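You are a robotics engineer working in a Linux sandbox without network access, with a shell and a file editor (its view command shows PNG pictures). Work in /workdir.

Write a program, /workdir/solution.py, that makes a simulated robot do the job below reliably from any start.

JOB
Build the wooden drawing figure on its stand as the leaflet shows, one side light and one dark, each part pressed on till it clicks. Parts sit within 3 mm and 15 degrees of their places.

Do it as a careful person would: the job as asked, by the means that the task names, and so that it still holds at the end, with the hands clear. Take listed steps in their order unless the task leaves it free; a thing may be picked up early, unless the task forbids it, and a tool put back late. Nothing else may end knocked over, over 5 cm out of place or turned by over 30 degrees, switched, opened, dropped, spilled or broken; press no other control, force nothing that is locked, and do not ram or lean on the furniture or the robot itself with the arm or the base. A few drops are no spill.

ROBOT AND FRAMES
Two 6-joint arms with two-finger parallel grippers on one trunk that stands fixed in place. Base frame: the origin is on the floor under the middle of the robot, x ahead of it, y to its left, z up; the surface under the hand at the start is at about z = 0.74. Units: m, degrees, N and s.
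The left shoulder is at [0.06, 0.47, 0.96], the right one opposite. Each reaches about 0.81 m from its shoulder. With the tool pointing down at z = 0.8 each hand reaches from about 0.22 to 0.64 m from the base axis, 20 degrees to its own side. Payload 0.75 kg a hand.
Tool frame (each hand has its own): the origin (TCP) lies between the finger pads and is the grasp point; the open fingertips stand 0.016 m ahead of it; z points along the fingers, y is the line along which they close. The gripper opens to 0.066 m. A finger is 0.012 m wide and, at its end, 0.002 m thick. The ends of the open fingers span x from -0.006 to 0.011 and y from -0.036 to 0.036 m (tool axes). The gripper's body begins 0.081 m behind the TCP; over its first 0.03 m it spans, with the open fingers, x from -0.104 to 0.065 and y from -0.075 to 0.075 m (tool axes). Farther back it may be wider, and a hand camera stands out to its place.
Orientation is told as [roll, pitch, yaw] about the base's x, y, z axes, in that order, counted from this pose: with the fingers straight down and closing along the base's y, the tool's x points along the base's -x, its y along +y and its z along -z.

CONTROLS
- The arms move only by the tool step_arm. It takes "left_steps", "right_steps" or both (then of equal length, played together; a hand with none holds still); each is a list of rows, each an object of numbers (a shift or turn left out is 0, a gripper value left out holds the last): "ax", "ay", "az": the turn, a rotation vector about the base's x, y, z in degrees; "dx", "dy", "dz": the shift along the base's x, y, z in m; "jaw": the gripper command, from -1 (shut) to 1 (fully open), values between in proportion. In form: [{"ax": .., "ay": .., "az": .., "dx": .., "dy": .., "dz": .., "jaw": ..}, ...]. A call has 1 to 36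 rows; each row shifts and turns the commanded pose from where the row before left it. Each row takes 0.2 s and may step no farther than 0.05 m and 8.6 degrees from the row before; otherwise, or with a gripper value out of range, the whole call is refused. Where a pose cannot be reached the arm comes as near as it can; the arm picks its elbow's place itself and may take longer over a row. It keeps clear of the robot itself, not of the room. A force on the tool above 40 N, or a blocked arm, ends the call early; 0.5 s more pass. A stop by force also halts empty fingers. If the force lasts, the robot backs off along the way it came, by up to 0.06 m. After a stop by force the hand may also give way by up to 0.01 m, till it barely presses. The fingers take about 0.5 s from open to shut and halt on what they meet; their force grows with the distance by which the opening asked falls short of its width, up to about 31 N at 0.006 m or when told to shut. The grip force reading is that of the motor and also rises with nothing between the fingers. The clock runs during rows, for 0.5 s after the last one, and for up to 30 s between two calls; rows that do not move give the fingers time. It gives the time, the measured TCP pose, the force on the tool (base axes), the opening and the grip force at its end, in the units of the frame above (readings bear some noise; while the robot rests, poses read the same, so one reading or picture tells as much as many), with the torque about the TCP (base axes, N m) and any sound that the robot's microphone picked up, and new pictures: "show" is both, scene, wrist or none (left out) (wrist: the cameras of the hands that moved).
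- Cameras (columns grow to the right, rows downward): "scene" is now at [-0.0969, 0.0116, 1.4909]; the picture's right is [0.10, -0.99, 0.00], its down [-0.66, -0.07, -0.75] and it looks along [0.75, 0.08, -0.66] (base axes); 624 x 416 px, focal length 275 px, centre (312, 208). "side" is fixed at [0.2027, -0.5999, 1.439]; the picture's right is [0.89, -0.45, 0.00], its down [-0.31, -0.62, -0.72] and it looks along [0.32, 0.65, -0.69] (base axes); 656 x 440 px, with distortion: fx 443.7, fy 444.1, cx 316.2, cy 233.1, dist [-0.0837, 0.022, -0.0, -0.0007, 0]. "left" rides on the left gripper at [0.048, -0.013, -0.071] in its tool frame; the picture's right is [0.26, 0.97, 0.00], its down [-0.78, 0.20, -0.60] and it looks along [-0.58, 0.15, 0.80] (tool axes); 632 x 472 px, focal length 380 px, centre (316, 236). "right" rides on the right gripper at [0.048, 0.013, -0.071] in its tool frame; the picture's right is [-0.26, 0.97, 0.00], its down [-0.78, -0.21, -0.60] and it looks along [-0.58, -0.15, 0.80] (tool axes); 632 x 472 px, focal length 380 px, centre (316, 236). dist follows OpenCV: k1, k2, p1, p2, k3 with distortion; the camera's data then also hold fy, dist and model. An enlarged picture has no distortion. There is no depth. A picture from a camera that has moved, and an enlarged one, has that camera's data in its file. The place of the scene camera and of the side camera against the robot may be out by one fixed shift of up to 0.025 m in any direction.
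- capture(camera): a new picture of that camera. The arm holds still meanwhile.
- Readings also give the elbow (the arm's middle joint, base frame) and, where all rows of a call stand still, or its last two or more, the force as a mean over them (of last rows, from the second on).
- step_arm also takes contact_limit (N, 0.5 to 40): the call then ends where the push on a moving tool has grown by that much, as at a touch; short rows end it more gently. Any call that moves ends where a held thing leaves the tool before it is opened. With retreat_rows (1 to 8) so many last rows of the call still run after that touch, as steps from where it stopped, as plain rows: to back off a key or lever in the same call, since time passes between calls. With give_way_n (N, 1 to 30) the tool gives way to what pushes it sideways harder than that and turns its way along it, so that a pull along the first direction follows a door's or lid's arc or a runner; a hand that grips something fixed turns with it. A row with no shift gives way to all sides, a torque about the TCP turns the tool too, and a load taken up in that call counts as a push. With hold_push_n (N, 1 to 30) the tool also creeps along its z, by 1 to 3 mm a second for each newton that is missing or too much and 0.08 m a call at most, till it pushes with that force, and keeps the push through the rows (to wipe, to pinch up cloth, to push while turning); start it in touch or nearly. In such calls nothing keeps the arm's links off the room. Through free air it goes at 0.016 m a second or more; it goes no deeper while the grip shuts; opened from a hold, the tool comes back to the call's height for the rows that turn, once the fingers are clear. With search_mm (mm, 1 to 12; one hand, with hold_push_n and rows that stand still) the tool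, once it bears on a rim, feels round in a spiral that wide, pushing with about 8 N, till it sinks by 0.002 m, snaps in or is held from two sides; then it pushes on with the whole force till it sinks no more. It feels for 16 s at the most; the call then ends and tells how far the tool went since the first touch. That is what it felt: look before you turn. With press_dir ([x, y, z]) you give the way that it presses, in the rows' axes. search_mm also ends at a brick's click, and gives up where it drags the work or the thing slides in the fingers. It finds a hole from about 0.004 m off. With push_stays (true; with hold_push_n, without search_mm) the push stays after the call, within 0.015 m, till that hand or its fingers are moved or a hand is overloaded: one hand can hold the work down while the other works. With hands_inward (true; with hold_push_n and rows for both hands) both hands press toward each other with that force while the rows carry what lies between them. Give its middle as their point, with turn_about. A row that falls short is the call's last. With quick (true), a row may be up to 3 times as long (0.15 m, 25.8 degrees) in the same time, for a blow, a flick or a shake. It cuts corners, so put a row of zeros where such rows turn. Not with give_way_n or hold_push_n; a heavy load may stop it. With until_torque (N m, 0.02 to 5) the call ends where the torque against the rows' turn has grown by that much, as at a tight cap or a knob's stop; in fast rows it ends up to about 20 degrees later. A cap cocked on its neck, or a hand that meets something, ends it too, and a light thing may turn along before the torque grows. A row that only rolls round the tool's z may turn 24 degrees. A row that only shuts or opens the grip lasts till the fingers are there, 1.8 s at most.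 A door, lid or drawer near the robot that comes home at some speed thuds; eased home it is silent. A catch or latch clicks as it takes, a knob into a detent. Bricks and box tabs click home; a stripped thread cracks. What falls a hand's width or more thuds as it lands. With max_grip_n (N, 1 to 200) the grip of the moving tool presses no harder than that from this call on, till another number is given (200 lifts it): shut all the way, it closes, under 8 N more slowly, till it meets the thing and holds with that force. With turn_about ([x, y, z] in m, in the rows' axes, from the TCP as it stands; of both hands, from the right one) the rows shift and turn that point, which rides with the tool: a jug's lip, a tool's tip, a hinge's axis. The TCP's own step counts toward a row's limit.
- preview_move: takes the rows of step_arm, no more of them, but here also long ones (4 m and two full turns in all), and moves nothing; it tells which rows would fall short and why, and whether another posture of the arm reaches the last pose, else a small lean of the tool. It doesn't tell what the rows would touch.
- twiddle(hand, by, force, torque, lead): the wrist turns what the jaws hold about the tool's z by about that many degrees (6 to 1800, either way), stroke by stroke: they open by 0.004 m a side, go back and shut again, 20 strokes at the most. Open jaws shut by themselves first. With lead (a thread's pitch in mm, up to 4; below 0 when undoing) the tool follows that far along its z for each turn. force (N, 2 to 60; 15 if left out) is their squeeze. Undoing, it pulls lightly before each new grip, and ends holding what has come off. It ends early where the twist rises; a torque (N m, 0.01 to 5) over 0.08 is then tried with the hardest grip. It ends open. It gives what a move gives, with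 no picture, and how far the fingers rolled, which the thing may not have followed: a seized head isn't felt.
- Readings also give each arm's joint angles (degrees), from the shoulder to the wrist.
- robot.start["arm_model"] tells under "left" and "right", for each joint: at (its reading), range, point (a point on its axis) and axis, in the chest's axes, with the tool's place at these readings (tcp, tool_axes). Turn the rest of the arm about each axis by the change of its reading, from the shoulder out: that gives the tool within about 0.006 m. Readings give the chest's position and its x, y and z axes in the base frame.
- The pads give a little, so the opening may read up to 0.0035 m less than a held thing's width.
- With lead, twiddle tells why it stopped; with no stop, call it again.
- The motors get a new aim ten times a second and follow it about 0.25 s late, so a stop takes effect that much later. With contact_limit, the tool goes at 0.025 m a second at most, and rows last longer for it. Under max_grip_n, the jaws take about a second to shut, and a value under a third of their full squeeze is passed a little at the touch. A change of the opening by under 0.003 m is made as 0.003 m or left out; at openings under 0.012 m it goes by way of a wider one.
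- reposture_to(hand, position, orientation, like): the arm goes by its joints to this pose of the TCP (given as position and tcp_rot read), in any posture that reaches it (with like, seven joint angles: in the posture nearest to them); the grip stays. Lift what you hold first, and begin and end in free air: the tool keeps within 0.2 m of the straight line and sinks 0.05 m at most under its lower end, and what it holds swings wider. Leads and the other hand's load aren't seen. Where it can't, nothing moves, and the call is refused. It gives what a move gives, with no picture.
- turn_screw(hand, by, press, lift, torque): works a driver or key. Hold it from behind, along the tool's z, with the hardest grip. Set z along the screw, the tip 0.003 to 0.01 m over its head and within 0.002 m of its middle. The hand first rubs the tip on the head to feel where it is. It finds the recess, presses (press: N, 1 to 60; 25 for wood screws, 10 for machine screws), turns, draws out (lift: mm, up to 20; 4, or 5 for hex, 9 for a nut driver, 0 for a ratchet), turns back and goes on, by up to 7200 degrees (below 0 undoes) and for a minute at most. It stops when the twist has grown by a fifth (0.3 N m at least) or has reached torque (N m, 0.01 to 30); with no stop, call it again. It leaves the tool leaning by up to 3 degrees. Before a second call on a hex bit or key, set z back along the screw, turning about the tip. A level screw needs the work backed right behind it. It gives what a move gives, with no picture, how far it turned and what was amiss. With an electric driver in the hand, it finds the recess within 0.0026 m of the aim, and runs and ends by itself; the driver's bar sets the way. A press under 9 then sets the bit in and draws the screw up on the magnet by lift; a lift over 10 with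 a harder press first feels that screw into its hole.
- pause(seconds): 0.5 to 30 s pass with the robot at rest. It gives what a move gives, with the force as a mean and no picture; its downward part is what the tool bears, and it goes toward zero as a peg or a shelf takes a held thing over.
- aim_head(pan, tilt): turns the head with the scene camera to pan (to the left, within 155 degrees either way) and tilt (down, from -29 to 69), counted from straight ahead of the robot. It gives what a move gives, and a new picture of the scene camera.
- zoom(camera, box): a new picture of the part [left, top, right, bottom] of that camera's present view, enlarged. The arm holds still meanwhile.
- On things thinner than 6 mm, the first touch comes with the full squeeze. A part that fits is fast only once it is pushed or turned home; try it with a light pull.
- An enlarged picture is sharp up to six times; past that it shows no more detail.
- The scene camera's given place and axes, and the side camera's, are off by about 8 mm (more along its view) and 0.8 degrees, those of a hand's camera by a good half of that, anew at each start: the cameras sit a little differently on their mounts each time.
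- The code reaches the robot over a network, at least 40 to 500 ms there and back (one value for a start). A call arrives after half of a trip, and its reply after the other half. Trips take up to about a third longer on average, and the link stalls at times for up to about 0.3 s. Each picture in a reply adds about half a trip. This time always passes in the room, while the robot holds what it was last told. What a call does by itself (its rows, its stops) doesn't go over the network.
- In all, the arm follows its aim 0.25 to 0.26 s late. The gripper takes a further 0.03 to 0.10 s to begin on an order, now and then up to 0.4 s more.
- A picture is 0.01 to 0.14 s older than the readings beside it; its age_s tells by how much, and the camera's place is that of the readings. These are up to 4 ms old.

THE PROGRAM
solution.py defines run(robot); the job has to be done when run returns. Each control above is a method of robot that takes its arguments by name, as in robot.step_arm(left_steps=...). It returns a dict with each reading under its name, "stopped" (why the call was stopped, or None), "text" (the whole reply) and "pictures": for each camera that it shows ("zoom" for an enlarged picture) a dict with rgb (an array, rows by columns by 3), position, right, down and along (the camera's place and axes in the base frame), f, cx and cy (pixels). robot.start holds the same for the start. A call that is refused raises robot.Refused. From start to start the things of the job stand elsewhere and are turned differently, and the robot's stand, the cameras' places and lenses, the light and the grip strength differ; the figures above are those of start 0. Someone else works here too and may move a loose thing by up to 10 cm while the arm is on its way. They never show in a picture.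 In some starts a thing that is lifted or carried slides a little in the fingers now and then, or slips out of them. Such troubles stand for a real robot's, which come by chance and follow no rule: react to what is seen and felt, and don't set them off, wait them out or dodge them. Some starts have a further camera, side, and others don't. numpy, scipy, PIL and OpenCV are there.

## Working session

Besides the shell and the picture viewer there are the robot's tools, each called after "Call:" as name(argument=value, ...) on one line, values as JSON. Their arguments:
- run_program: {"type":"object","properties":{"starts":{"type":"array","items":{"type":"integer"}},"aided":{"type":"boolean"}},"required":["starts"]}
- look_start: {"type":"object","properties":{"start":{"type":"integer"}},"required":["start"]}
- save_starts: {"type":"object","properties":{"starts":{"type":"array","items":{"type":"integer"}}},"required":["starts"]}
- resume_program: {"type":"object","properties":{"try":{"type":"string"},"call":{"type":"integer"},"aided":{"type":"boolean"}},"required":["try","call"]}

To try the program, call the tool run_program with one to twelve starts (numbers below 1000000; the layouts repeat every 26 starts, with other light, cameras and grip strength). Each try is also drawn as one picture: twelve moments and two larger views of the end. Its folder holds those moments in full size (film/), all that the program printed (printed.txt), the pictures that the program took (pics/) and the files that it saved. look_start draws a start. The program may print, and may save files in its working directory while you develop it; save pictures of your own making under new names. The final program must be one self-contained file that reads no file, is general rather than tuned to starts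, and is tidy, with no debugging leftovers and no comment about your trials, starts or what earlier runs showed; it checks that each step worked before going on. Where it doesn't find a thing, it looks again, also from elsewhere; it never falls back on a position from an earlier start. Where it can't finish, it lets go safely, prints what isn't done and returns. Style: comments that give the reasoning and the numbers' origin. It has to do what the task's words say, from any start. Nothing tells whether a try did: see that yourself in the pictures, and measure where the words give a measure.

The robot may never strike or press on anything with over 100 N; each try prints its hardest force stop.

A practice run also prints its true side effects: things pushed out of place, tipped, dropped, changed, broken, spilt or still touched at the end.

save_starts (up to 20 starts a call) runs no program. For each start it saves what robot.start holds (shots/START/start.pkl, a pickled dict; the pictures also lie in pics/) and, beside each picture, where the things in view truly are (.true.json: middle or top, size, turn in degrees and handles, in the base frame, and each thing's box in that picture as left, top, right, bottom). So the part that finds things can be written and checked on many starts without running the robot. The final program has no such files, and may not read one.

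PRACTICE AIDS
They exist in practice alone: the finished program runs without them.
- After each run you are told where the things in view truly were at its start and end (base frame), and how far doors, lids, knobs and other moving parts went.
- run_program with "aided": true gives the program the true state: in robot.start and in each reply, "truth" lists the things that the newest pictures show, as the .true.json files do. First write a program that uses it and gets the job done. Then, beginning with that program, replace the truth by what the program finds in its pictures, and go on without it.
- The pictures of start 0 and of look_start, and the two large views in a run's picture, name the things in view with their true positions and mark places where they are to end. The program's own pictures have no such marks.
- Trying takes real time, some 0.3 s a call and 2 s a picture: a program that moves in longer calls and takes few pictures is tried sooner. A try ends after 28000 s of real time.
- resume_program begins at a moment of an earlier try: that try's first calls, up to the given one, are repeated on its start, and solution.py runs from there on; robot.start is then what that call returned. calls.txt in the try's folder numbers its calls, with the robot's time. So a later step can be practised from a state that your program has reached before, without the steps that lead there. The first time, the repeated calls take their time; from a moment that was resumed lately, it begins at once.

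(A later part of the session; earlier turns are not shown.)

```bash
cd /workdir && wc -l src/* && cat src/i_work.py
```

```text
   116 src/a_geo.py
   160 src/b_shapes.py
   309 src/c_vision.py
   250 src/d_arm.py
   409 src/e_survey.py
   502 src/f_plan.py
   336 src/g_cell.py
   115 src/h_job.py
   511 src/i_work.py
    56 src/z_debug.py
  2764 total
# ---------------------------------------------------------------------------
# Handling the parts
# ---------------------------------------------------------------------------

class Worker(Foreman):
    """Takes parts, puts them down and presses them on."""

    def inspect(self, arm, thing, reach):
        """Looks at a thing from a hand, and seeks it nearby if it doesn't lie as was thought. Tells whether it does."""
        view, hand, _ = self.look(arm, reach)
        if thing.score < 0.6:
            self.take_stock(TopView([view], [hand]))
        if self.things.get(thing.name) is thing and thing.score < 0.45:
            self.forget(thing.name)
        return self.things.get(thing.name) is thing

    def take(self, name, step):
        """Takes a part as planned. Gives False, with the hand empty, if it doesn't lie as was thought."""
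        arm, thing = step.arm, self.things[name]
        thing.T, opening = step.start, opening_for(step.width, twist_on(thing, *step.twist))

        def goal():
            return self.obstacles(thing).backed_off(twisted(thing.T @ step.grip, twist_on(thing, *step.twist)), opening)[0]

        def close_in():
            for up, back in ((0, 0.03), (6 * MM, 6 * MM)):
                arm.reach(hover(goal(), up, back))
                self.look(arm, 0)
                if thing.score < 0.35:
                    return False
            for _ in range(3):
                arm.reach(hover(goal(), -0.5 * MM), pace=0.25)
                miss = (arm.where() - goal())[:3, 3]
                if np.linalg.norm(miss) < 2.5 * MM and miss[2] < 0.8 * MM:
                    break
            log("miss", miss / MM, rotvec(inv(goal()) @ arm.where()) / DEG, "tips", self.obstacles().tips(arm.where(), arm.opening) / MM, "lean", lean(thing) / DEG)
            # Farther off than the arm scatters, a finger has landed on something. Heights are least sure.
            return np.linalg.norm(miss[:2]) < 3.5 * MM and abs(miss[2]) < 6.5 * MM

        def squeeze(force, under, over):
            """Tells whether the fingers halt within these bounds of the part's width. A rough grip may turn the part."""
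            arm.shut(force)
            log("closed", force, arm.opening / MM, step.width / MM)
            # The chest's flanks slip by 2 mm before they hold.
            least = 0 if step.rough else step.width - under - 2 * MM * (not step.firm and name == "chest")
            if max(least, EMPTY) < arm.opening < step.width + over:
                return True
            arm.jaws(max(opening, min(arm.opening + 9 * MM, STROKE)))
            return False

        planned = goal()
        self.spent[name].append((arm.name, planned))
        self.park(self.other(arm))
        arm.jaws(opening)
        self.go(arm, lookout(planned))
        if not self.inspect(arm, thing, 0.025) or np.any(np.greater(gap(planned, goal()), (0.012, 12 * DEG))):
            return False
        # Squeezed hard, a part that isn't held squarely shoots off; so the grip is tried gently first,
        # and doubtful grips are only as firm as the part's weight asks for. The pads give by up to 3.5 mm.
        heavy = name in ("hips", "chest")
        force = 200 if step.firm else (14 if heavy else 8) if step.rough else 16 if step.final else 12
        if not (close_in() and squeeze(5, 2.6 * MM, np.inf) and squeeze(force, 4 * MM, 4.5 * MM)):
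            arm.reach(hover(arm.where(), 3 * MM, 0.02), lookout(planned))
            self.inspect(arm, thing, 0.01)
            return False
        # The pads centre the part and square it by about half; along their faces it stays as it lay.
        slip = inv(arm.where() @ PINCH) @ thing.T @ step.grip @ PINCH
        arm.grip = PINCH @ shift(*slip[:3, 3] * (1, 0, 1)) @ turn(rotvec(slip) * (0.5, 1, 0.5)) @ inv(step.grip @ PINCH)
        arm.load, arm.source = self.things.pop(name), arm.where()
        # The stand weighs 0.6 kg; the parts are too light to matter.
        arm.weight = 5.9 if name == "stand" else 0.0
        arm.reach(hover(arm.source, 0.02), hover(arm.source, 0.05))
        self.look_in_hand(arm)
        return True

    def look_in_hand(self, arm, known=False):
        """Finds how the load sits between the fingers. Gives the hand's view, the hand and the load.

        One view tells some turns poorly, so a pose that is known is kept while it fits.
        """
        view, hand = self.hand_view(arm)
        if arm.opening < EMPTY:
            raise Setback(f"the {arm.load.name} has left the fingers")
        pads, tried = hand.T @ PINCH, []
        swung = [] if known else itertools.product([1], (32, -32, 50, -50), [0])
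        for doubt, pitch, slide in [(0.1, 0, 0)] * known + [*itertools.product([1], (0, 15, -15), (0, 7, -7)), *swung]:
            part = Thing(arm.load.name, pads @ shift(slide * MM) @ ry(pitch * DEG) @ inv(pads) @ hand.T @ arm.grip)
            slack = Slack([part], pads, doubt * np.array([3, 1.5, 3]), doubt * np.array([5, 10, 4]))
            fit([view], [part], [slack], (5, 4, 3, 2, 1, 1) if doubt == 1 else (1.5, 1), [hand, *self.figure])
            tried.append(part)
            if part.score > (0.55 if doubt == 1 else 0.42):
                break
        part = max(tried, key=lambda part: part.score + 0.15 * (part is tried[0]))
        change = inv(pads) @ part.T @ inv(hand.T @ arm.grip) @ pads
        if part.score > 0.42:
            arm.grip = inv(hand.T) @ part.T
        part.T = hand.T @ arm.grip
        log("held", view, [part], [hand], change[:3, 3] / MM, rotvec(change) / DEG, arm.opening / MM, len(tried))
        return view, hand, part

    def let_go(self, arm, T):
        """Opens the hand a little, leaving its load at T."""
        thing, arm.load, arm.weight = arm.load, None, 0.0
        thing.T, self.things[thing.name] = T, thing
        # The arm stops pushing as the fingers open, but its command stays; that is taken back in one row.
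        arm.jaws(min(arm.opening + 9 * MM, STROKE))
        arm.drive([arm.q + arm.lag(arm.q, 0)], 1.2)
        return thing

    def withdraw(self, arm):
        arm.reach(arm.where() @ shift(0, 0, -0.025), lookout(arm.where()))

    def put(self, arm, place, planned):
        """Puts a hand's load down at a place. If it has turned in the fingers, the planned tool pose is kept to as needed."""
        obstacles, middle = self.obstacles(arm), apply(place, arm.load.middle)
        for share in (1, 0.7, 0.4, 0):
            T = blend(planned, place @ inv(arm.grip), share)
            T = shift(*middle - apply(T @ arm.grip, arm.load.middle)) @ T
            points = apply(T @ arm.grip, arm.load.points)
            T = hover(T, -min((points[:, 2] - self.board.floor(points)).min(), obstacles.tips(T, arm.opening)))
            if np.isfinite(strain(arm, np.array([T, lookout(T)])).sum() + obstacles.reaching(arm, T, arm.opening + 9 * MM)):
                break
        self.travel(arm, hover(T, 0.04))
        self.look(arm, 0.02)
        arm.reach(hover(T, 0.012))
        self.look(arm, 0)
        # If the arm has stayed well short already, the load has met something.
        if (arm.where() - T)[2, 3] < 0.012 + 9 * MM:
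            arm.nudge(ORIGIN, T[:3, 3], -1.5 * MM, (1.5, 0))
        log("put down", share, (arm.where() - T)[:3, 3] / MM, arm.force)
        if arm.weight:
            arm.weight = 0.0
            arm.nudge(ORIGIN, T[:3, 3], -1.5 * MM, (9, 0))
        thing = self.let_go(arm, arm.where() @ arm.grip)
        thing.T = turn(lean(thing), thing.centre) @ thing.T
        self.board.bear(thing, thing.centre + UP)
        self.withdraw(arm)
        self.inspect(arm, thing, 0.01)

    def seat(self, name):
        """A part's place on the pins that bear it, turned as the stand is."""
        places = [(self.things[below].T @ inv(seat_of(below)) @ seat_of(name))[:3, 3] for below in bearers_of(name)]
        return pose(self.site[:3, :3], np.mean(places, axis=0))

    def post_watcher(self, arm, point):
        """Brings a hand to where it sees a joint from the front and its own side, nearly level. Tells whether it can."""
        options = list(itertools.product((0.24, 0.30), (25, 40, 55), (12, 22, 34)))
        ways = [far * np.array([-np.sin(a * DEG) * np.cos(e * DEG), arm.side * np.cos(a * DEG) * np.cos(e * DEG), np.sin(e * DEG)])
                for far, a, e in options]
        costs = [((a - 35) / 20) ** 2 + ((e - 12) / 15) ** 2 + 5 * far for far, a, e in options]
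        T = self.obstacles(arm).vantage(arm, point, ways, costs)
        if T is None:
            return False
        return bool(self.look_from(arm, T, 0.04)[2])

    def hand_zoom(self, arm, point, width):
        """An enlarged picture of what lies around a point in a hand's view, and that hand."""
        view = arm.lens
        view.T = arm.where() @ arm.camera
        pixel, depth = view.project(point)
        size = view.size * min(width * view.f / depth / view.size[0], 1)
        corner = np.clip(pixel - size / 2, 0, view.size - size)
        return self.hand_view(arm, self.link("zoom", camera=arm.name, box=np.r_[corner, corner + size].tolist())["pictures"]["zoom"])

    def sight(self, arm, watcher, reach=0.0):
        """Measures the held part against its seat, from all sides that can see the joint.

        Gives the part's pose in the seat's frame. With a reach, the hand may be off by that much.
        """
        own, hand, part = self.look_in_hand(arm, known=True)
        before = {thing: thing.T for thing in self.figure}
        body = Thing("body", hand.T, HAND_BODY)
        rig, seat = [own, hand, body, part], self.seat(part.name)[:3, 3]
        point = (seat + part.centre) / 2 if reach else seat + 0.012 * UP
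        eyes = [(self.scene_zoom(point),)] + ([self.hand_zoom(watcher, point, 0.16 + 4 * reach)] if watcher else [])
        views, screens = [eye[0] for eye in eyes], [hand, body, *eyes[-1][1:]]
        slacks = [Slack(eye, shift(*point), *sigmas) for eye, sigmas in zip(eyes, ((2, 0.3), (4, 1.5)))]
        if reach:
            for view, slack in zip(views, slacks):
                fit_or_search([view], self.figure, [slack, self.figure_slack(0.5, 1)], (3, 2, 1.5), [*screens, part], self.figure, 0.012)
        bearers = [self.things[below] for below in bearers_of(part.name)]
        slacks = [Slack(rig, shift(*part.T[:3, 3]), 5, 2.5), Slack([part], hand.T @ PINCH, (1.5, 0.7, 1.5), (2, 4, 2)),
                  self.figure_slack(2, 1.5), *slacks]
        if bearers[0].name != "stand":
            slacks.append(Slack(bearers, bearers[0].T, 0.3, (0.1, 0.1, 0.1 if kind_of(bearers[0].name) in ROUND else 1)))
        fit_or_search([*views, own], [*self.figure, part], slacks, (4, 3, 2, 1.5, 1, 0.7) if reach else (2.5, 1.5, 1, 0.7),
                      screens, [*bearers, part], max(reach, 0.006))
        for view in views + [own]:
            log("", view, self.figure + [part], screens)
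        if min(part.score, mean_score(self.figure)) < (0.38 if reach else 0.45):
            for thing, T in before.items():
                thing.T = T
            if reach:
                raise Setback(f"the {part.name} and its seat don't show where they should")
            return self.sight(arm, watcher, 0.012)
        # Seen from aside, a hand's width changes most with its turn.
        if kind_of(part.name) == "hand":
            tell_roll(views[1:] or [*views, own], part, [*screens, *self.figure])
        arm.seen_at(hand.T)
        arm.grip = inv(hand.T) @ part.T
        if watcher:
            watcher.seen_at(views[1].T @ inv(watcher.camera))
        miss = inv(self.seat(part.name)) @ part.T
        miss = miss @ max(symmetries(part.name), key=lambda way: np.trace(miss @ way))
        log("sight", miss[:3, 3] / MM, rotvec(miss) / DEG, "off", arm.off / MM, rotvec(arm.askew) / DEG, "site", self.site[:3, 3] / MM, rotvec(self.site) / DEG)
        return miss

    def seated(self, arm, height=0.0):
        """The tool's pose that holds its load squarely, that high over its seat, with the least turn."""
        name = arm.load.name
        poses = self.seat(name) @ shift(0, 0, height) @ symmetries(name) @ inv(arm.grip)
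        return max(poses, key=lambda T: np.trace(T[:3, :3] @ arm.where()[:3, :3].T))

    def line_up(self, arm, watcher, top):
        """Brings a load to 5 mm over the pin's top, so that the shoulder alone can lower it on.

        Every correction scatters anew, so each round asks for less. The pin's rounded end makes up for the rest.
        """
        name = arm.load.name
        # A degree of yaw moves the hips' holes by 0.3 mm and the shoulders' pins by 0.65.
        limits = np.array([2, 2, 1.2 if name in ("hips", "chest") else 90 if kind_of(name) in ROUND else 4]) * DEG
        for lenience in (1, 1.25, 1.6, 2, 2.5):
            askew = (np.abs(rotvec(self.sight(arm, watcher))) > lenience * limits).any()
            at, mouth = arm.grip[:3, 3], self.seat(name)[:3, 3] + (top - 0.5 * MM) * UP
            before = apply(arm.where(), at)
            if askew:
                arm.reach(self.seated(arm, top + 7 * MM), pace=0.25)
            elif arm.nudge(at, mouth, 5 * MM, (0.65, 3)):
                return
            settled = arm.settle(at, mouth, 5 * MM, (0.45, 2.5))
            moved = np.linalg.norm((apply(arm.where(), at) - before)[:2])
            log("settled", settled, askew, moved / MM)
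            # Over a small correction the readings can be trusted without another look.
            if settled and not askew and moved < 1.2 * MM * lenience:
                return

    def insert(self, arm, watcher):
        """Lowers a load onto its pin."""
        name, owed = arm.load.name, self.unlatched()
        # The rod meets the hips 2 mm before the pins do.
        top = (PIN + 2 * (name == "hips")) * MM
        for _ in range(4):
            arm.reach(self.seated(arm, top + 0.01), pace=0.25)
            arm.settle(arm.grip[:3, 3], self.seat(name)[:3, 3] + top * UP, 6 * MM, (1, 3))
            self.line_up(arm, watcher, top)
            seat = self.seat(name)[:3, 3]
            arm.nudge(arm.grip[:3, 3], seat + (top - 0.5 * MM) * UP, -3 * MM, (9, 0))
            log("dip", (inv(self.seat(name)) @ arm.where() @ arm.grip)[:3, 3] / MM, arm.force)
            arm.nudge(arm.grip[:3, 3], seat, 0, (0.8, 0))
            log("down", (inv(self.seat(name)) @ arm.where() @ arm.grip)[:3, 3] / MM, arm.force)
            # On the pin's rounded end the part may stick by friction; a light push frees it.
            if self.off_seat(arm)[2] > 3.5 * MM:
                self.push(arm, [3])
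            if self.unlatched() < owed:
                return
            miss = self.sight(arm, watcher)
            # Tilted, it may jam part way down, or not snap. On the hole's rim it stays higher, and aside.
            if -3 * MM < miss[2, 3] < 6.2 * MM and angle(miss[:3, 2], UP) > (2 if miss[2, 3] > 3.5 * MM else 4) * DEG:
                arm.reach(self.seated(arm), pace=0.25)
            square = kind_of(name) in ROUND or abs(rotvec(miss)[2]) < (3.5 if name == "chest" else 7) * DEG
            if square and -3 * MM < miss[2, 3] < 7 * MM and np.linalg.norm(miss[:2, 3]) < (3 if miss[2, 3] < 6.2 * MM else 1) * MM:
                return
            arm.reach(hover(arm.where(), 0.016 - miss[2, 3]), pace=0.25)
        raise Setback(f"the {name} doesn't find its pin")

    def mount(self, arm, grip):
        """Brings a hand's load onto its pin and presses it home. Grip is the hold that was planned."""
        name = arm.load.name
        # Close looks shift the parts a little to suit the cameras. Truly each sits right on its pin.
        for part in self.figure[1:]:
            part.T = shift(*(self.seat(part.name) - part.T)[:2, 3]) @ part.T
        self.follow_figure()
        T = self.seat(name) @ symmetries(name) @ inv(arm.grip)
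        index = best_seat(arm, T, seat_costs(arm, name, T, 0, 30), arm.opening, self.obstacles(), 7 * MM)[1]
        if index is None:
            raise Setback(f"the {name} sits too far askew in the fingers")
        self.travel(arm, entry(T[index]))
        self.look(arm, 0.03)
        watcher = self.other(arm)
        if not self.post_watcher(watcher, self.seat(name)[:3, 3] + 0.015 * UP):
            watcher = None
        self.sight(arm, watcher, 0.024)
        arm.reach(self.seated(arm, 0.028))
        self.link.snaps = min(self.link.snaps, len(self.built) - 1)
        owed = self.unlatched()
        for again in range(4):
            try:
                if again:
                    self.take_anew(arm, watcher, grip)
                else:
                    self.insert(arm, watcher)
                    arm.shut()
                height = self.press(arm, watcher)
                self.release(arm)
                arm.reach(arm.where() @ shift(0, 0, -0.025))
            except Setback as setback:
                self.back_off(arm)
                if name not in self.built:
                    raise
                print(f"Setback at the {name}: {setback}.")
                log("SETBACK", setback)
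                self.look(arm, 0.015)
                continue
            if self.unlatched() <= 0 or height < 0.6 * MM and self.unlatched() <= owed or again > 1:
                break
            # A snap may come unheard between two calls. Till it is home, a part stands a millimetre high.
            if height < 0.6 * MM and again:
                self.unheard.append(name)
                self.link.snaps += 1
                break
        arm.reach(lookout(arm.where(), 0.05))
        log("BUILT", name, self.unlatched(), rotvec(inv(self.site) @ self.things[name].T) / DEG)

    def take_anew(self, arm, watcher, grip):
        """Takes hold of the figure's last part where it sits. A fresh grip leaves it straight on its pin."""
        part = self.figure[-1]
        T = max(part.T @ symmetries(part.name) @ grip, key=lambda T: np.trace(T @ inv(arm.where())))
        arm.reach(hover(T, 1.5 * MM, 0.02))
        arm.reach(hover(T, 1.5 * MM), pace=0.25)
        arm.shut(5)
        arm.shut()
        arm.load = self.things.pop(self.built.pop())
        arm.grip = max(inv(arm.where()) @ hover(part.T, 1 * MM) @ symmetries(part.name), key=lambda T: np.trace(T @ grip))
        self.sight(arm, watcher, 0.008)

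    def on_pin(self, arm):
        """Whether a hand's load is so far down its pin that it may have snapped home."""
        if not self.built or arm.load.name != self.to_do[0]:
            return False
        miss = self.off_seat(arm)
        return self.unlatched() < 0 or -3 * MM < miss[2] < 4.5 * MM and np.linalg.norm(miss[:2]) < 6 * MM

    def off_seat(self, arm):
        return (arm.where() @ arm.grip - self.seat(arm.load.name))[:3, 3]

    def release(self, arm):
        """Lets go of a part on its pin. It sets itself straight there, but keeps its yaw."""
        name = arm.load.name
        yaw = rotvec(max(inv(self.seat(name)) @ arm.where() @ arm.grip @ symmetries(name), key=np.trace))[2]
        T = self.seat(name) @ rz(0 if kind_of(name) in ROUND else yaw)
        self.built.append(name)
        self.let_go(arm, T)
        # Across the hips' width the fingers have 2 mm of room, and would drag the figure along. Higher up they have more.
        if name == "hips" and arm.opening > STROKE - 3 * MM:
            arm.reach(hover(arm.where(), 0.02), pace=0.25)

    def unlatched(self):
        """How many of the figure's joints aren't home, going by the sounds."""
        return len(self.built) - 1 - self.link.snaps

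    def push(self, arm, forces):
        """Pushes a load straight down with one force after the other, till no joint is left to snap."""
        down, at = np.array([0, 1, 0, 0, 0, 0]), arm.grip[:3, 3]
        q = arm.q.copy()
        q[1] -= self.off_seat(arm)[2] / arm.slopes(q, at)[2, 1]
        for force in forces:
            # Beside its pin or still on top of it, a part would only be pushed out of the fingers.
            if self.unlatched() < 0 or not -3 * MM < self.off_seat(arm)[2] < (5.5 * MM if force > 6 else np.inf):
                break
            arm.drive([q + arm.lag(q, down) + force * arm.thrust(q, at)])
            log("push", force, (inv(self.seat(arm.load.name)) @ arm.where() @ arm.grip)[:3, 3] / MM, arm.force, arm.opening / MM)
            # A part that has borne 6 N on its pin can't sink below its seat; it is the fingers that have slid down.
            if force > 6 and self.off_seat(arm)[2] < -3 * MM:
                arm.grip = inv(arm.where()) @ hover(arm.where() @ arm.grip, -self.off_seat(arm)[2])
                break

    def press(self, arm, watcher):
        """Pushes a load down till it snaps; that takes 5 to 8 N. Ends with a light push, and gives the height that is left.

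        A hand's ball may roll between the fingers meanwhile. It is then turned back, and pushed again if that has loosened it.
        """
        rolls = kind_of(arm.load.name) == "hand"
        for again in range(3):
            if again:
                arm.reach(self.seated(arm), pace=0.25)
            self.push(arm, (3, 6, 9, 12, 15))
            arm.drive([arm.q + arm.lag(arm.q, 0) + 3 * arm.thrust(arm.q, arm.grip[:3, 3])])
            log("eased", (inv(self.seat(arm.load.name)) @ arm.where() @ arm.grip)[:3, 3] / MM, arm.force)
            miss = self.sight(arm, watcher) if rolls or self.unlatched() >= 0 else np.eye(4)
            if not self.on_pin(arm):
                raise Setback(f"the {arm.load.name} doesn't go down its pin")
            if not rolls or abs(rotvec(miss)[2]) < 9 * DEG:
                break
        return miss[2, 3] * (self.unlatched() >= 0)

    def advance(self):
        """Does the next carry."""
        if self.built == ["stand"] and np.any(np.greater(gap(self.site, self.chosen_site), (0.03, 20 * DEG))):
            self.built.clear()
        self.lost &= set(self.missing)
        if self.lost != set(self.missing):
            self.survey()
        name = self.to_do[0]
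        if name == "chest" and name in self.things and self.things[name].contrast < 0.8:
            self.look_down(self.things[name].centre)
        if name not in self.things:
            self.seek([name])
        if name not in self.things and self.built:
            self.seek_on_base(name)
        if name not in self.things:
            self.decoys.clear()
            raise Setback(f"the {name} is not to be seen")
        if name == "stand":
            self.chosen_site = self.choose_site()
            if self.chosen_site is self.things[name].T:
                self.built.append(name)
                return
        # The stand's rod is in the way of far parts, and the figure is from the shins on.
        other, step = self.hemmed_in() if name in ("stand", "light foot", "light shin") else (None, None)
        if other is None:
            other, step = self.next_step(name)
        log("STEP", other, step.arm.name, step.cost, step.final, step.rough, step.twist, step.firm, (step.goal @ step.grip)[:3, 2] * 10, (step.goal @ step.grip)[:3, 0] * 10)
        if not self.take(other, step):
            # After three vain tries it may not be what it was taken for.
            if len(self.spent[other]) % 3 == 0 and other in self.things:
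                self.forget(other)
        elif step.final and other != "stand":
            self.mount(step.arm, step.grip)
        else:
            self.put(step.arm, step.goal, step.goal @ step.grip)
            self.spent[other].clear()
            self.moved[other] += 1
            if other == "stand":
                self.survey()

    def put_aside(self, arm):
        """Puts a load down on a free spot, the way up that it was taken."""
        obstacles, taken, lay = self.obstacles(arm), arm.source, arm.source @ arm.grip
        spots = [(self.site[:3, 3], 0)] if arm.weight else obstacles.free_spots(arm.load, [self.site[:3, 3]])
        middle = apply(lay, arm.load.middle)
        options = [(shift(*(spot - middle) * (1, 1, 0)) @ turn((0, 0, yaw * DEG), middle), cost)
                   for spot, cost in spots for yaw in range(-90, 91, 15)] + [(np.eye(4), 20)]
        changes, costs = map(np.array, zip(*options))
        T = changes @ taken
        index = cheapest(costs + strain(arm, T) + strain(arm, lookout(T)),
                         lambda index: obstacles.reaching(arm, hover(T[index], 0.005), arm.opening + 9 * MM))[1]
        change = changes[index or -1]
        self.put(arm, change @ lay, change @ taken)

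    def back_off(self, arm):
        """Gets a hand into free air after a setback."""
        arm.step([{}])
        if arm.load and arm.opening < EMPTY:
            arm.load, arm.weight = None, 0.0
        near = self.obstacles().finger_room(arm.where(), arm.opening) < 0.04 or arm.where()[2, 3] < FLOOR + 0.05
        if arm.load and self.on_pin(arm):
            # Pulling at a part that has snapped home would lift the whole figure.
            self.release(arm)
        elif near and arm.load:
            arm.reach(hover(arm.where(), 0.014), pace=0.25)
        elif near:
            arm.jaws(min(arm.opening + 9 * MM, STROKE))
        if near:
            arm.reach(hover(arm.where(), 0.002, 0.02), hover(arm.where(), 0.015, 0.05))
        if arm.adrift:
            arm.anchor(arm.q + arm.lag(arm.q, 0))

    def rest(self):
        """Gets both hands empty and home."""
        for arm in self.arms:
            self.back_off(arm)
        for arm in self.arms:
            if arm.load:
                self.put_aside(arm)
        for arm in self.arms:
            self.park(arm)

    def build(self):
        """Works through the leaflet, and gives up on a part only after many tries."""
        tries, upset = collections.Counter(), False
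        while self.to_do and tries[self.to_do[0]] < 45:
            name = self.to_do[0]
            tries[name] += 1
            try:
                if upset:
                    self.rest()
                    self.survey()
                    upset = False
                else:
                    self.advance()
                if not self.to_do:
                    self.rest()
                    self.check_figure()
            except Setback as setback:
                print(f"Setback at the {name}: {setback}.")
                log("SETBACK", setback)
                tries[name] += 2
                upset = True


def run(robot):
    worker = Worker(robot)
    try:
        worker.begin()
        worker.build()
    except Setback as setback:
        print(f"Can't begin: {setback}.")
    for _ in range(3):
        try:
            worker.rest()
            break
        except Setback as setback:
            print(f"Setback while clearing the hands: {setback}.")
    if worker.to_do:
        print("Not done:", ", ".join(worker.to_do))
    elif worker.unlatched() > 0:
        print(f"All parts are on their pins, but {worker.unlatched()} of them weren't heard to click.")
    elif worker.unheard:
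        print("The figure is built. Pressed home and seen to be so, though no click was heard:", ", ".join(worker.unheard))
    else:
        print("The figure is built; every part was heard to click.")
```

```bash
cd /workdir && cat src/d_arm.py
```

```text
# ---------------------------------------------------------------------------
# The arms
# ---------------------------------------------------------------------------

# Link lengths, from robot.start["arm_model"]: elbow offset, upper arm, forearm, wrist to TCP.
ELBOW, UPPER, FORE, HAND = 0.0595, 0.3, 0.3, 0.1998
# The joints' limits, and the ranges used in plans. In these the wrist always bends the same way and
# the elbow never straightens, so that no path crosses a singular posture.
LIMITS = np.radians([[-175, 175], [-104, 70], [2, 178], [-175, 175], [-105, 126], [-175, 175]])
RANGES = np.radians([[-168, 168], [-95, 69], [27, 173], [-168, 168], [19, 120], [-168, 168]])
# The joints' stiffness (N m a radian), from how far they yield to a known load.
STIFFNESS = np.array([230, 185, 230, 60, 75, 40])
# The widest opening, and the one under which the fingers are empty (the 5 mm rod reads as little as 2 mm).
STROKE, EMPTY = 0.066, 1 * MM


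class Setback(Exception):
    """A step didn't work; the message says what was seen or felt."""


class Link:
    """Calls the robot's controls, and counts how many more joints are heard to snap home than to pop loose."""

    def __init__(self, robot):
        self.robot, self.start, self.snaps = robot, robot.start, 0

    def __call__(self, control, **arguments):
        try:
            reply = getattr(self.robot, control)(**arguments)
        except self.robot.Refused as refusal:
            raise Setback(f"{control} was refused ({refusal})") from refusal
        heard = str(reply.get("heard"))
        self.snaps += heard.count("snap") - heard.count("pop")
        return reply


def axis_turns(axis, angles):
    """Rotation matrices about the y (1) or z (2) axis."""
    i, j = (axis + 1) % 3, (axis + 2) % 3
    out = np.zeros(np.shape(angles) + (3, 3))
    out[..., axis, axis] = 1
    out[..., i, i] = out[..., j, j] = np.cos(angles)
    out[..., j, i] = np.sin(angles)
    out[..., i, j] = -np.sin(angles)
    return out


class Arm:
    """One arm. Its commanded pose is tracked as joint angles (aim), beside the read ones (q)."""

    def __init__(self, link, name):
        self.link, self.name = link, name
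        self.side = 1 if name == "left" else -1
        self.shoulder = np.add(link.start["chest position"], link.start["arm_model"][name]["point"][1])
        self.note(link.start)
        # Where the last move was to take the joints, and what has been learnt of their sag.
        self.aim, self.goal, self.trim = self.q, self.q, np.zeros(6)
        # The camera's pose on the tool as it is given, and as it is measured.
        self.lens = View(link.start["pictures"][name])
        self.mount = self.camera = inv(self.T) @ self.lens.T
        # What the pictures add to the read pose: a shift (base axes) and a turn (tool axes).
        self.off, self.askew = np.zeros(3), np.eye(4)
        self.sightings = []
        # Whether a stop has left the command unknown; and the poses beyond which the robot wouldn't go.
        self.adrift, self.barred = False, []
        # The thing held, its pose in the tool's frame, its weight, and the tool's pose where it was taken.
        self.load, self.grip, self.weight, self.source = None, None, 0.0, None

    def note(self, reply):
        """Takes over this arm's readings."""
        key = self.name + "_"
        rot = Rotation.from_euler("xyz", reply[key + "tcp_rot"], degrees=True).as_matrix() * [-1, 1, -1]
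        self.note_pose(pose(rot, reply[key + "position"]))
        self.opening = reply[key + "finger_gap"]
        self.force = np.array(reply.get(key + "mean force", reply[key + "force"]))
        return reply

    def note_pose(self, T):
        self.T, self.q = T, self.joints(T, anyhow=True)

    def where(self):
        """Where the tool is believed to be."""
        return shift(*self.off) @ self.T @ self.askew

    def reading(self, T):
        """What the tool's pose reads when it is at T."""
        return shift(*-self.off) @ T @ inv(self.askew)

    def seen_at(self, T):
        self.off = T[:3, 3] - self.T[:3, 3]
        self.askew = turn(rotvec(inv(self.T) @ T))
        self.sightings.append(np.r_[self.q, self.off, rotvec(self.askew)])

    def recall(self, q):
        """Expects the tool to be off as it was seen to be in like postures."""
        if self.sightings:
            seen = np.array(self.sightings)
            weights = (np.linalg.norm((seen[:, :6] - q) * (1, 1, 1, 1, 1, 0.3), axis=1) + 0.2) ** -6
            mean = np.average(seen[:, 6:], axis=0, weights=weights)
            self.off, self.askew = mean[:3], turn(mean[3:])

    def links(self, q):
        """The elbows, wrists and tool poses at these joint angles."""
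        q = np.moveaxis(np.asarray(q), -1, 0)
        rot = axis_turns(2, -self.side * q[0]) @ axis_turns(1, q[1])
        elbow = self.shoulder + rot @ [ELBOW, 0, UPPER]
        rot = rot @ axis_turns(1, q[2])
        wrist = elbow + rot[..., 2] * FORE
        rot = rot @ axis_turns(2, -self.side * q[3]) @ axis_turns(1, q[4]) @ axis_turns(2, -self.side * q[5])
        T = np.zeros(q.shape[1:] + (4, 4))
        T[..., :3, :3], T[..., :3, 3], T[..., 3, 3] = rot, wrist + rot[..., 2] * HAND, 1
        return elbow, wrist, T

    def tool(self, q):
        return self.links(q)[2]

    def cloud(self):
        """Points on hand, load and forearm."""
        pieces = [*HAND_BODY, *fingers(round(self.opening, 2))]
        corners = [piece.points for piece in pieces] + ([apply(self.grip, self.load.points[::20])] if self.load else [])
        local = np.vstack([(points[:, None] * share + points * (1 - share)).reshape(-1, 3) for points in corners for share in (0.25, 0.5)])
        elbow, wrist, _ = self.links(self.q)
        around = np.vstack([np.eye(3), -np.eye(3)]) * 0.04
        local = local[np.unique(np.round(local / 0.012), axis=0, return_index=True)[1]]
        return np.vstack([apply(self.where(), local), (np.linspace(elbow, wrist, 12)[:, None] + around).reshape(-1, 3)])

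    def joints(self, T, anyhow=False):
        """The joint angles for tool poses; NaN where they are out of range."""
        x, y, z = np.moveaxis(T[..., :3, 3] - HAND * T[..., :3, 2] - self.shoulder, -1, 0)
        upper, kink = np.hypot(ELBOW, UPPER), np.arctan2(ELBOW, UPPER)
        bend = np.arccos(np.clip((x * x + y * y + z * z - upper ** 2 - FORE ** 2) / (2 * upper * FORE), -1, 1))
        heading = np.arctan2(y, x)
        lift = np.arctan2(np.hypot(x, y), z) - np.arctan2(FORE * np.sin(bend), upper + FORE * np.cos(bend)) - kink
        rest = axis_turns(1, -lift - bend - kink) @ axis_turns(2, -heading) @ T[..., :3, :3]
        q = np.stack([-self.side * heading, lift, bend + kink,
                      -self.side * np.arctan2(rest[..., 1, 2], rest[..., 0, 2]),
                      np.arccos(np.clip(rest[..., 2, 2], -1, 1)),
                      -self.side * np.arctan2(rest[..., 2, 1], -rest[..., 2, 0])], -1)
        inside = ((q >= RANGES[:, 0]) & (q <= RANGES[:, 1])).all(-1, keepdims=True)
        return q if anyhow else np.where(inside, q, np.nan)

    def slopes(self, q, at=(0, 0, 0)):
        """How a point on the tool shifts for each radian of each joint (a column each)."""
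        return ((self.tool(q + np.eye(6) * 1e-5) - self.tool(q))[:, :3] @ np.r_[at, 1]).T / 1e-5

    def lag(self, q, way):
        """How far the command has to lead each joint that comes to rest at q, going this way (-1, 0, 1).

        Gravity sags shoulder and elbow, and friction grows with the same load (both measured by
        stepping the joints to and fro).
        """
        elbow, wrist, T = self.links(q)
        out = unit((wrist - self.shoulder) * [1, 1, 0])
        reach = (0.7 * wrist + 0.3 * T[:3, 3] - self.shoulder) @ out
        fore = (0.7 * wrist + 0.3 * T[:3, 3] - elbow) @ out
        levers = self.slopes(q)[2]
        sag = np.array([0, -2.35 * reach, -1.9 * fore, 2.8 * levers[3], 2.3 * levers[4], 0])
        play = np.array([0.3, 0.1 + 1.35 * reach, 0.2 + 1.1 * fore, 0.16, 0.14, 0.28])
        return (sag + way * play) * DEG + self.trim + levers * self.weight / STIFFNESS

    def thrust(self, q, at):
        """How much further the command has to lead to push down with a newton, without twist, at a point (tool frame)."""
        return -self.slopes(q, at)[2] / STIFFNESS

    def rows(self, path, pace):
        """Rows that take the command along straight lines in joint space."""
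        out = []
        for q0, q1 in zip([self.aim] + path, path):
            probe = self.tool(np.linspace(q0, q1, 9))
            far, turned = 8 * np.max([gap(A, B) for A, B in zip(probe, probe[1:])], axis=0)
            count = int(max(far / 0.04, max(turned, np.abs(q1 - q0).max()) / (7 * DEG)) / pace) + 1
            poses = self.tool(np.linspace(q0, q1, count + 1))
            for A, B in zip(poses, poses[1:]):
                step = np.r_[B[:3, 3] - A[:3, 3], rotvec(B @ inv(A)) / DEG]
                out.append(dict(zip(("dx", "dy", "dz", "ax", "ay", "az"), step.tolist())))
        return out

    def step(self, rows, **options):
        reply = self.note(self.link("step_arm", **{self.name + "_steps": rows}, **options))
        # A row that falls short ends the call, too. Either leaves the command where the arm got to.
        if reply["stopped"] or "out of reach" in reply["text"]:
            self.aim, self.adrift = self.q, True
            self.barred += [self.T] * ("would meet" in reply["text"])
            raise Setback(f"the {self.name} arm was stopped ({reply['stopped'] or 'out of reach'})")

    def drive(self, path, pace=1.0):
        """Takes the command through these joint angles."""
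        path = list(np.clip(path, LIMITS[:, 0] + 0.3 * DEG, LIMITS[:, 1] - 0.3 * DEG))
        rows = self.rows(path, pace)
        for first in range(0, len(rows), 36):
            self.step(rows[first:first + 36])
        self.aim = path[-1]

    def anchor(self, q):
        """Sets the command to q outright. Needed after calls that move it by themselves; in free air only."""
        T = self.tool(q)
        rot = Rotation.from_matrix(T[:3, :3] * [-1, 1, -1]).as_euler("xyz", degrees=True)
        self.note(self.link("reposture_to", hand=self.name, position=T[:3, 3].tolist(), orientation=rot.tolist(),
                            like=np.insert(q / DEG, 2, 0).tolist()))
        self.aim, self.adrift = q, False

    def slide(self, goals, pace, turning=1):
        """Goes through joint angles that lie close together.

        A joint that turns back first has to take up its friction. That is done on the spot, or else
        the joints would set off one after the other and swing the tool some millimetres aside. A joint
        that is to stay is aimed at the middle of its friction, where it sticks.
        """
        path, q = [], self.q
        for self.goal in goals:
            way = np.sign(self.goal - q) * (np.abs(self.goal - q) > 0.02 * DEG) * turning
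            lead = self.lag(self.goal, way)
            path += [q + lead, self.goal + lead]
            q = self.goal
        self.drive(path, pace)
        # Each call scatters by 0.1 to 0.3 degrees a joint, so little of one miss is taken for a steady one.
        # A miss of over 4 mm comes from a touch.
        if gap(self.T, self.tool(q))[0] < 4 * MM:
            self.trim = np.clip(self.trim + 0.15 * np.abs(way) * np.clip(q - self.q, -0.4 * DEG, 0.4 * DEG), -0.5 * DEG, 0.5 * DEG)

    def reach(self, *poses, pace=0.4):
        """Takes the tool through poses that lie close together. It ends within a millimetre or two."""
        self.slide([self.joints(self.reading(T), anyhow=True) for T in poses], pace)

    def nudge(self, at, goal, above, slop):
        """Moves a point on the tool so that the shoulder's lift alone will take it down to a goal, from this far above.

        Only joints that are off by more than the slop (mm: across, along that way) turn; the fewer
        do, the less the tool scatters. Tells whether none had to.
        """
        slopes = self.slopes(self.q, at)[:, :3]
        miss = goal - apply(self.where(), at)
        change = np.linalg.solve(slopes, miss)
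        change *= np.abs(change) * np.linalg.norm(np.cross(slopes.T, unit(slopes[:, 1])), axis=1) > slop[0] * MM
        rise = (miss - slopes @ change)[2] + above
        if not change.any() and abs(rise) < slop[1] * MM:
            return True
        change[1] = rise / slopes[2, 1]
        self.slide([np.r_[self.q[:3] + change, self.goal[3:]]], 0.25, (1, 1, 1, 0, 0, 0))
        return False

    def settle(self, at, goal, above, slop):
        return any(self.nudge(at, goal, above, slop) for _ in range(7))

    def jaws(self, opening):
        self.step([{"jaw": float(np.clip(2 * opening / STROKE - 1, -1, 1))}])

    def shut(self, force=200):
        """Closes the fingers with this force. Under 8 N they go slowly, so that a part settles between them."""
        self.step([{"jaw": -1}, {}] + [{}] * (force < 8), max_grip_n=force)
```

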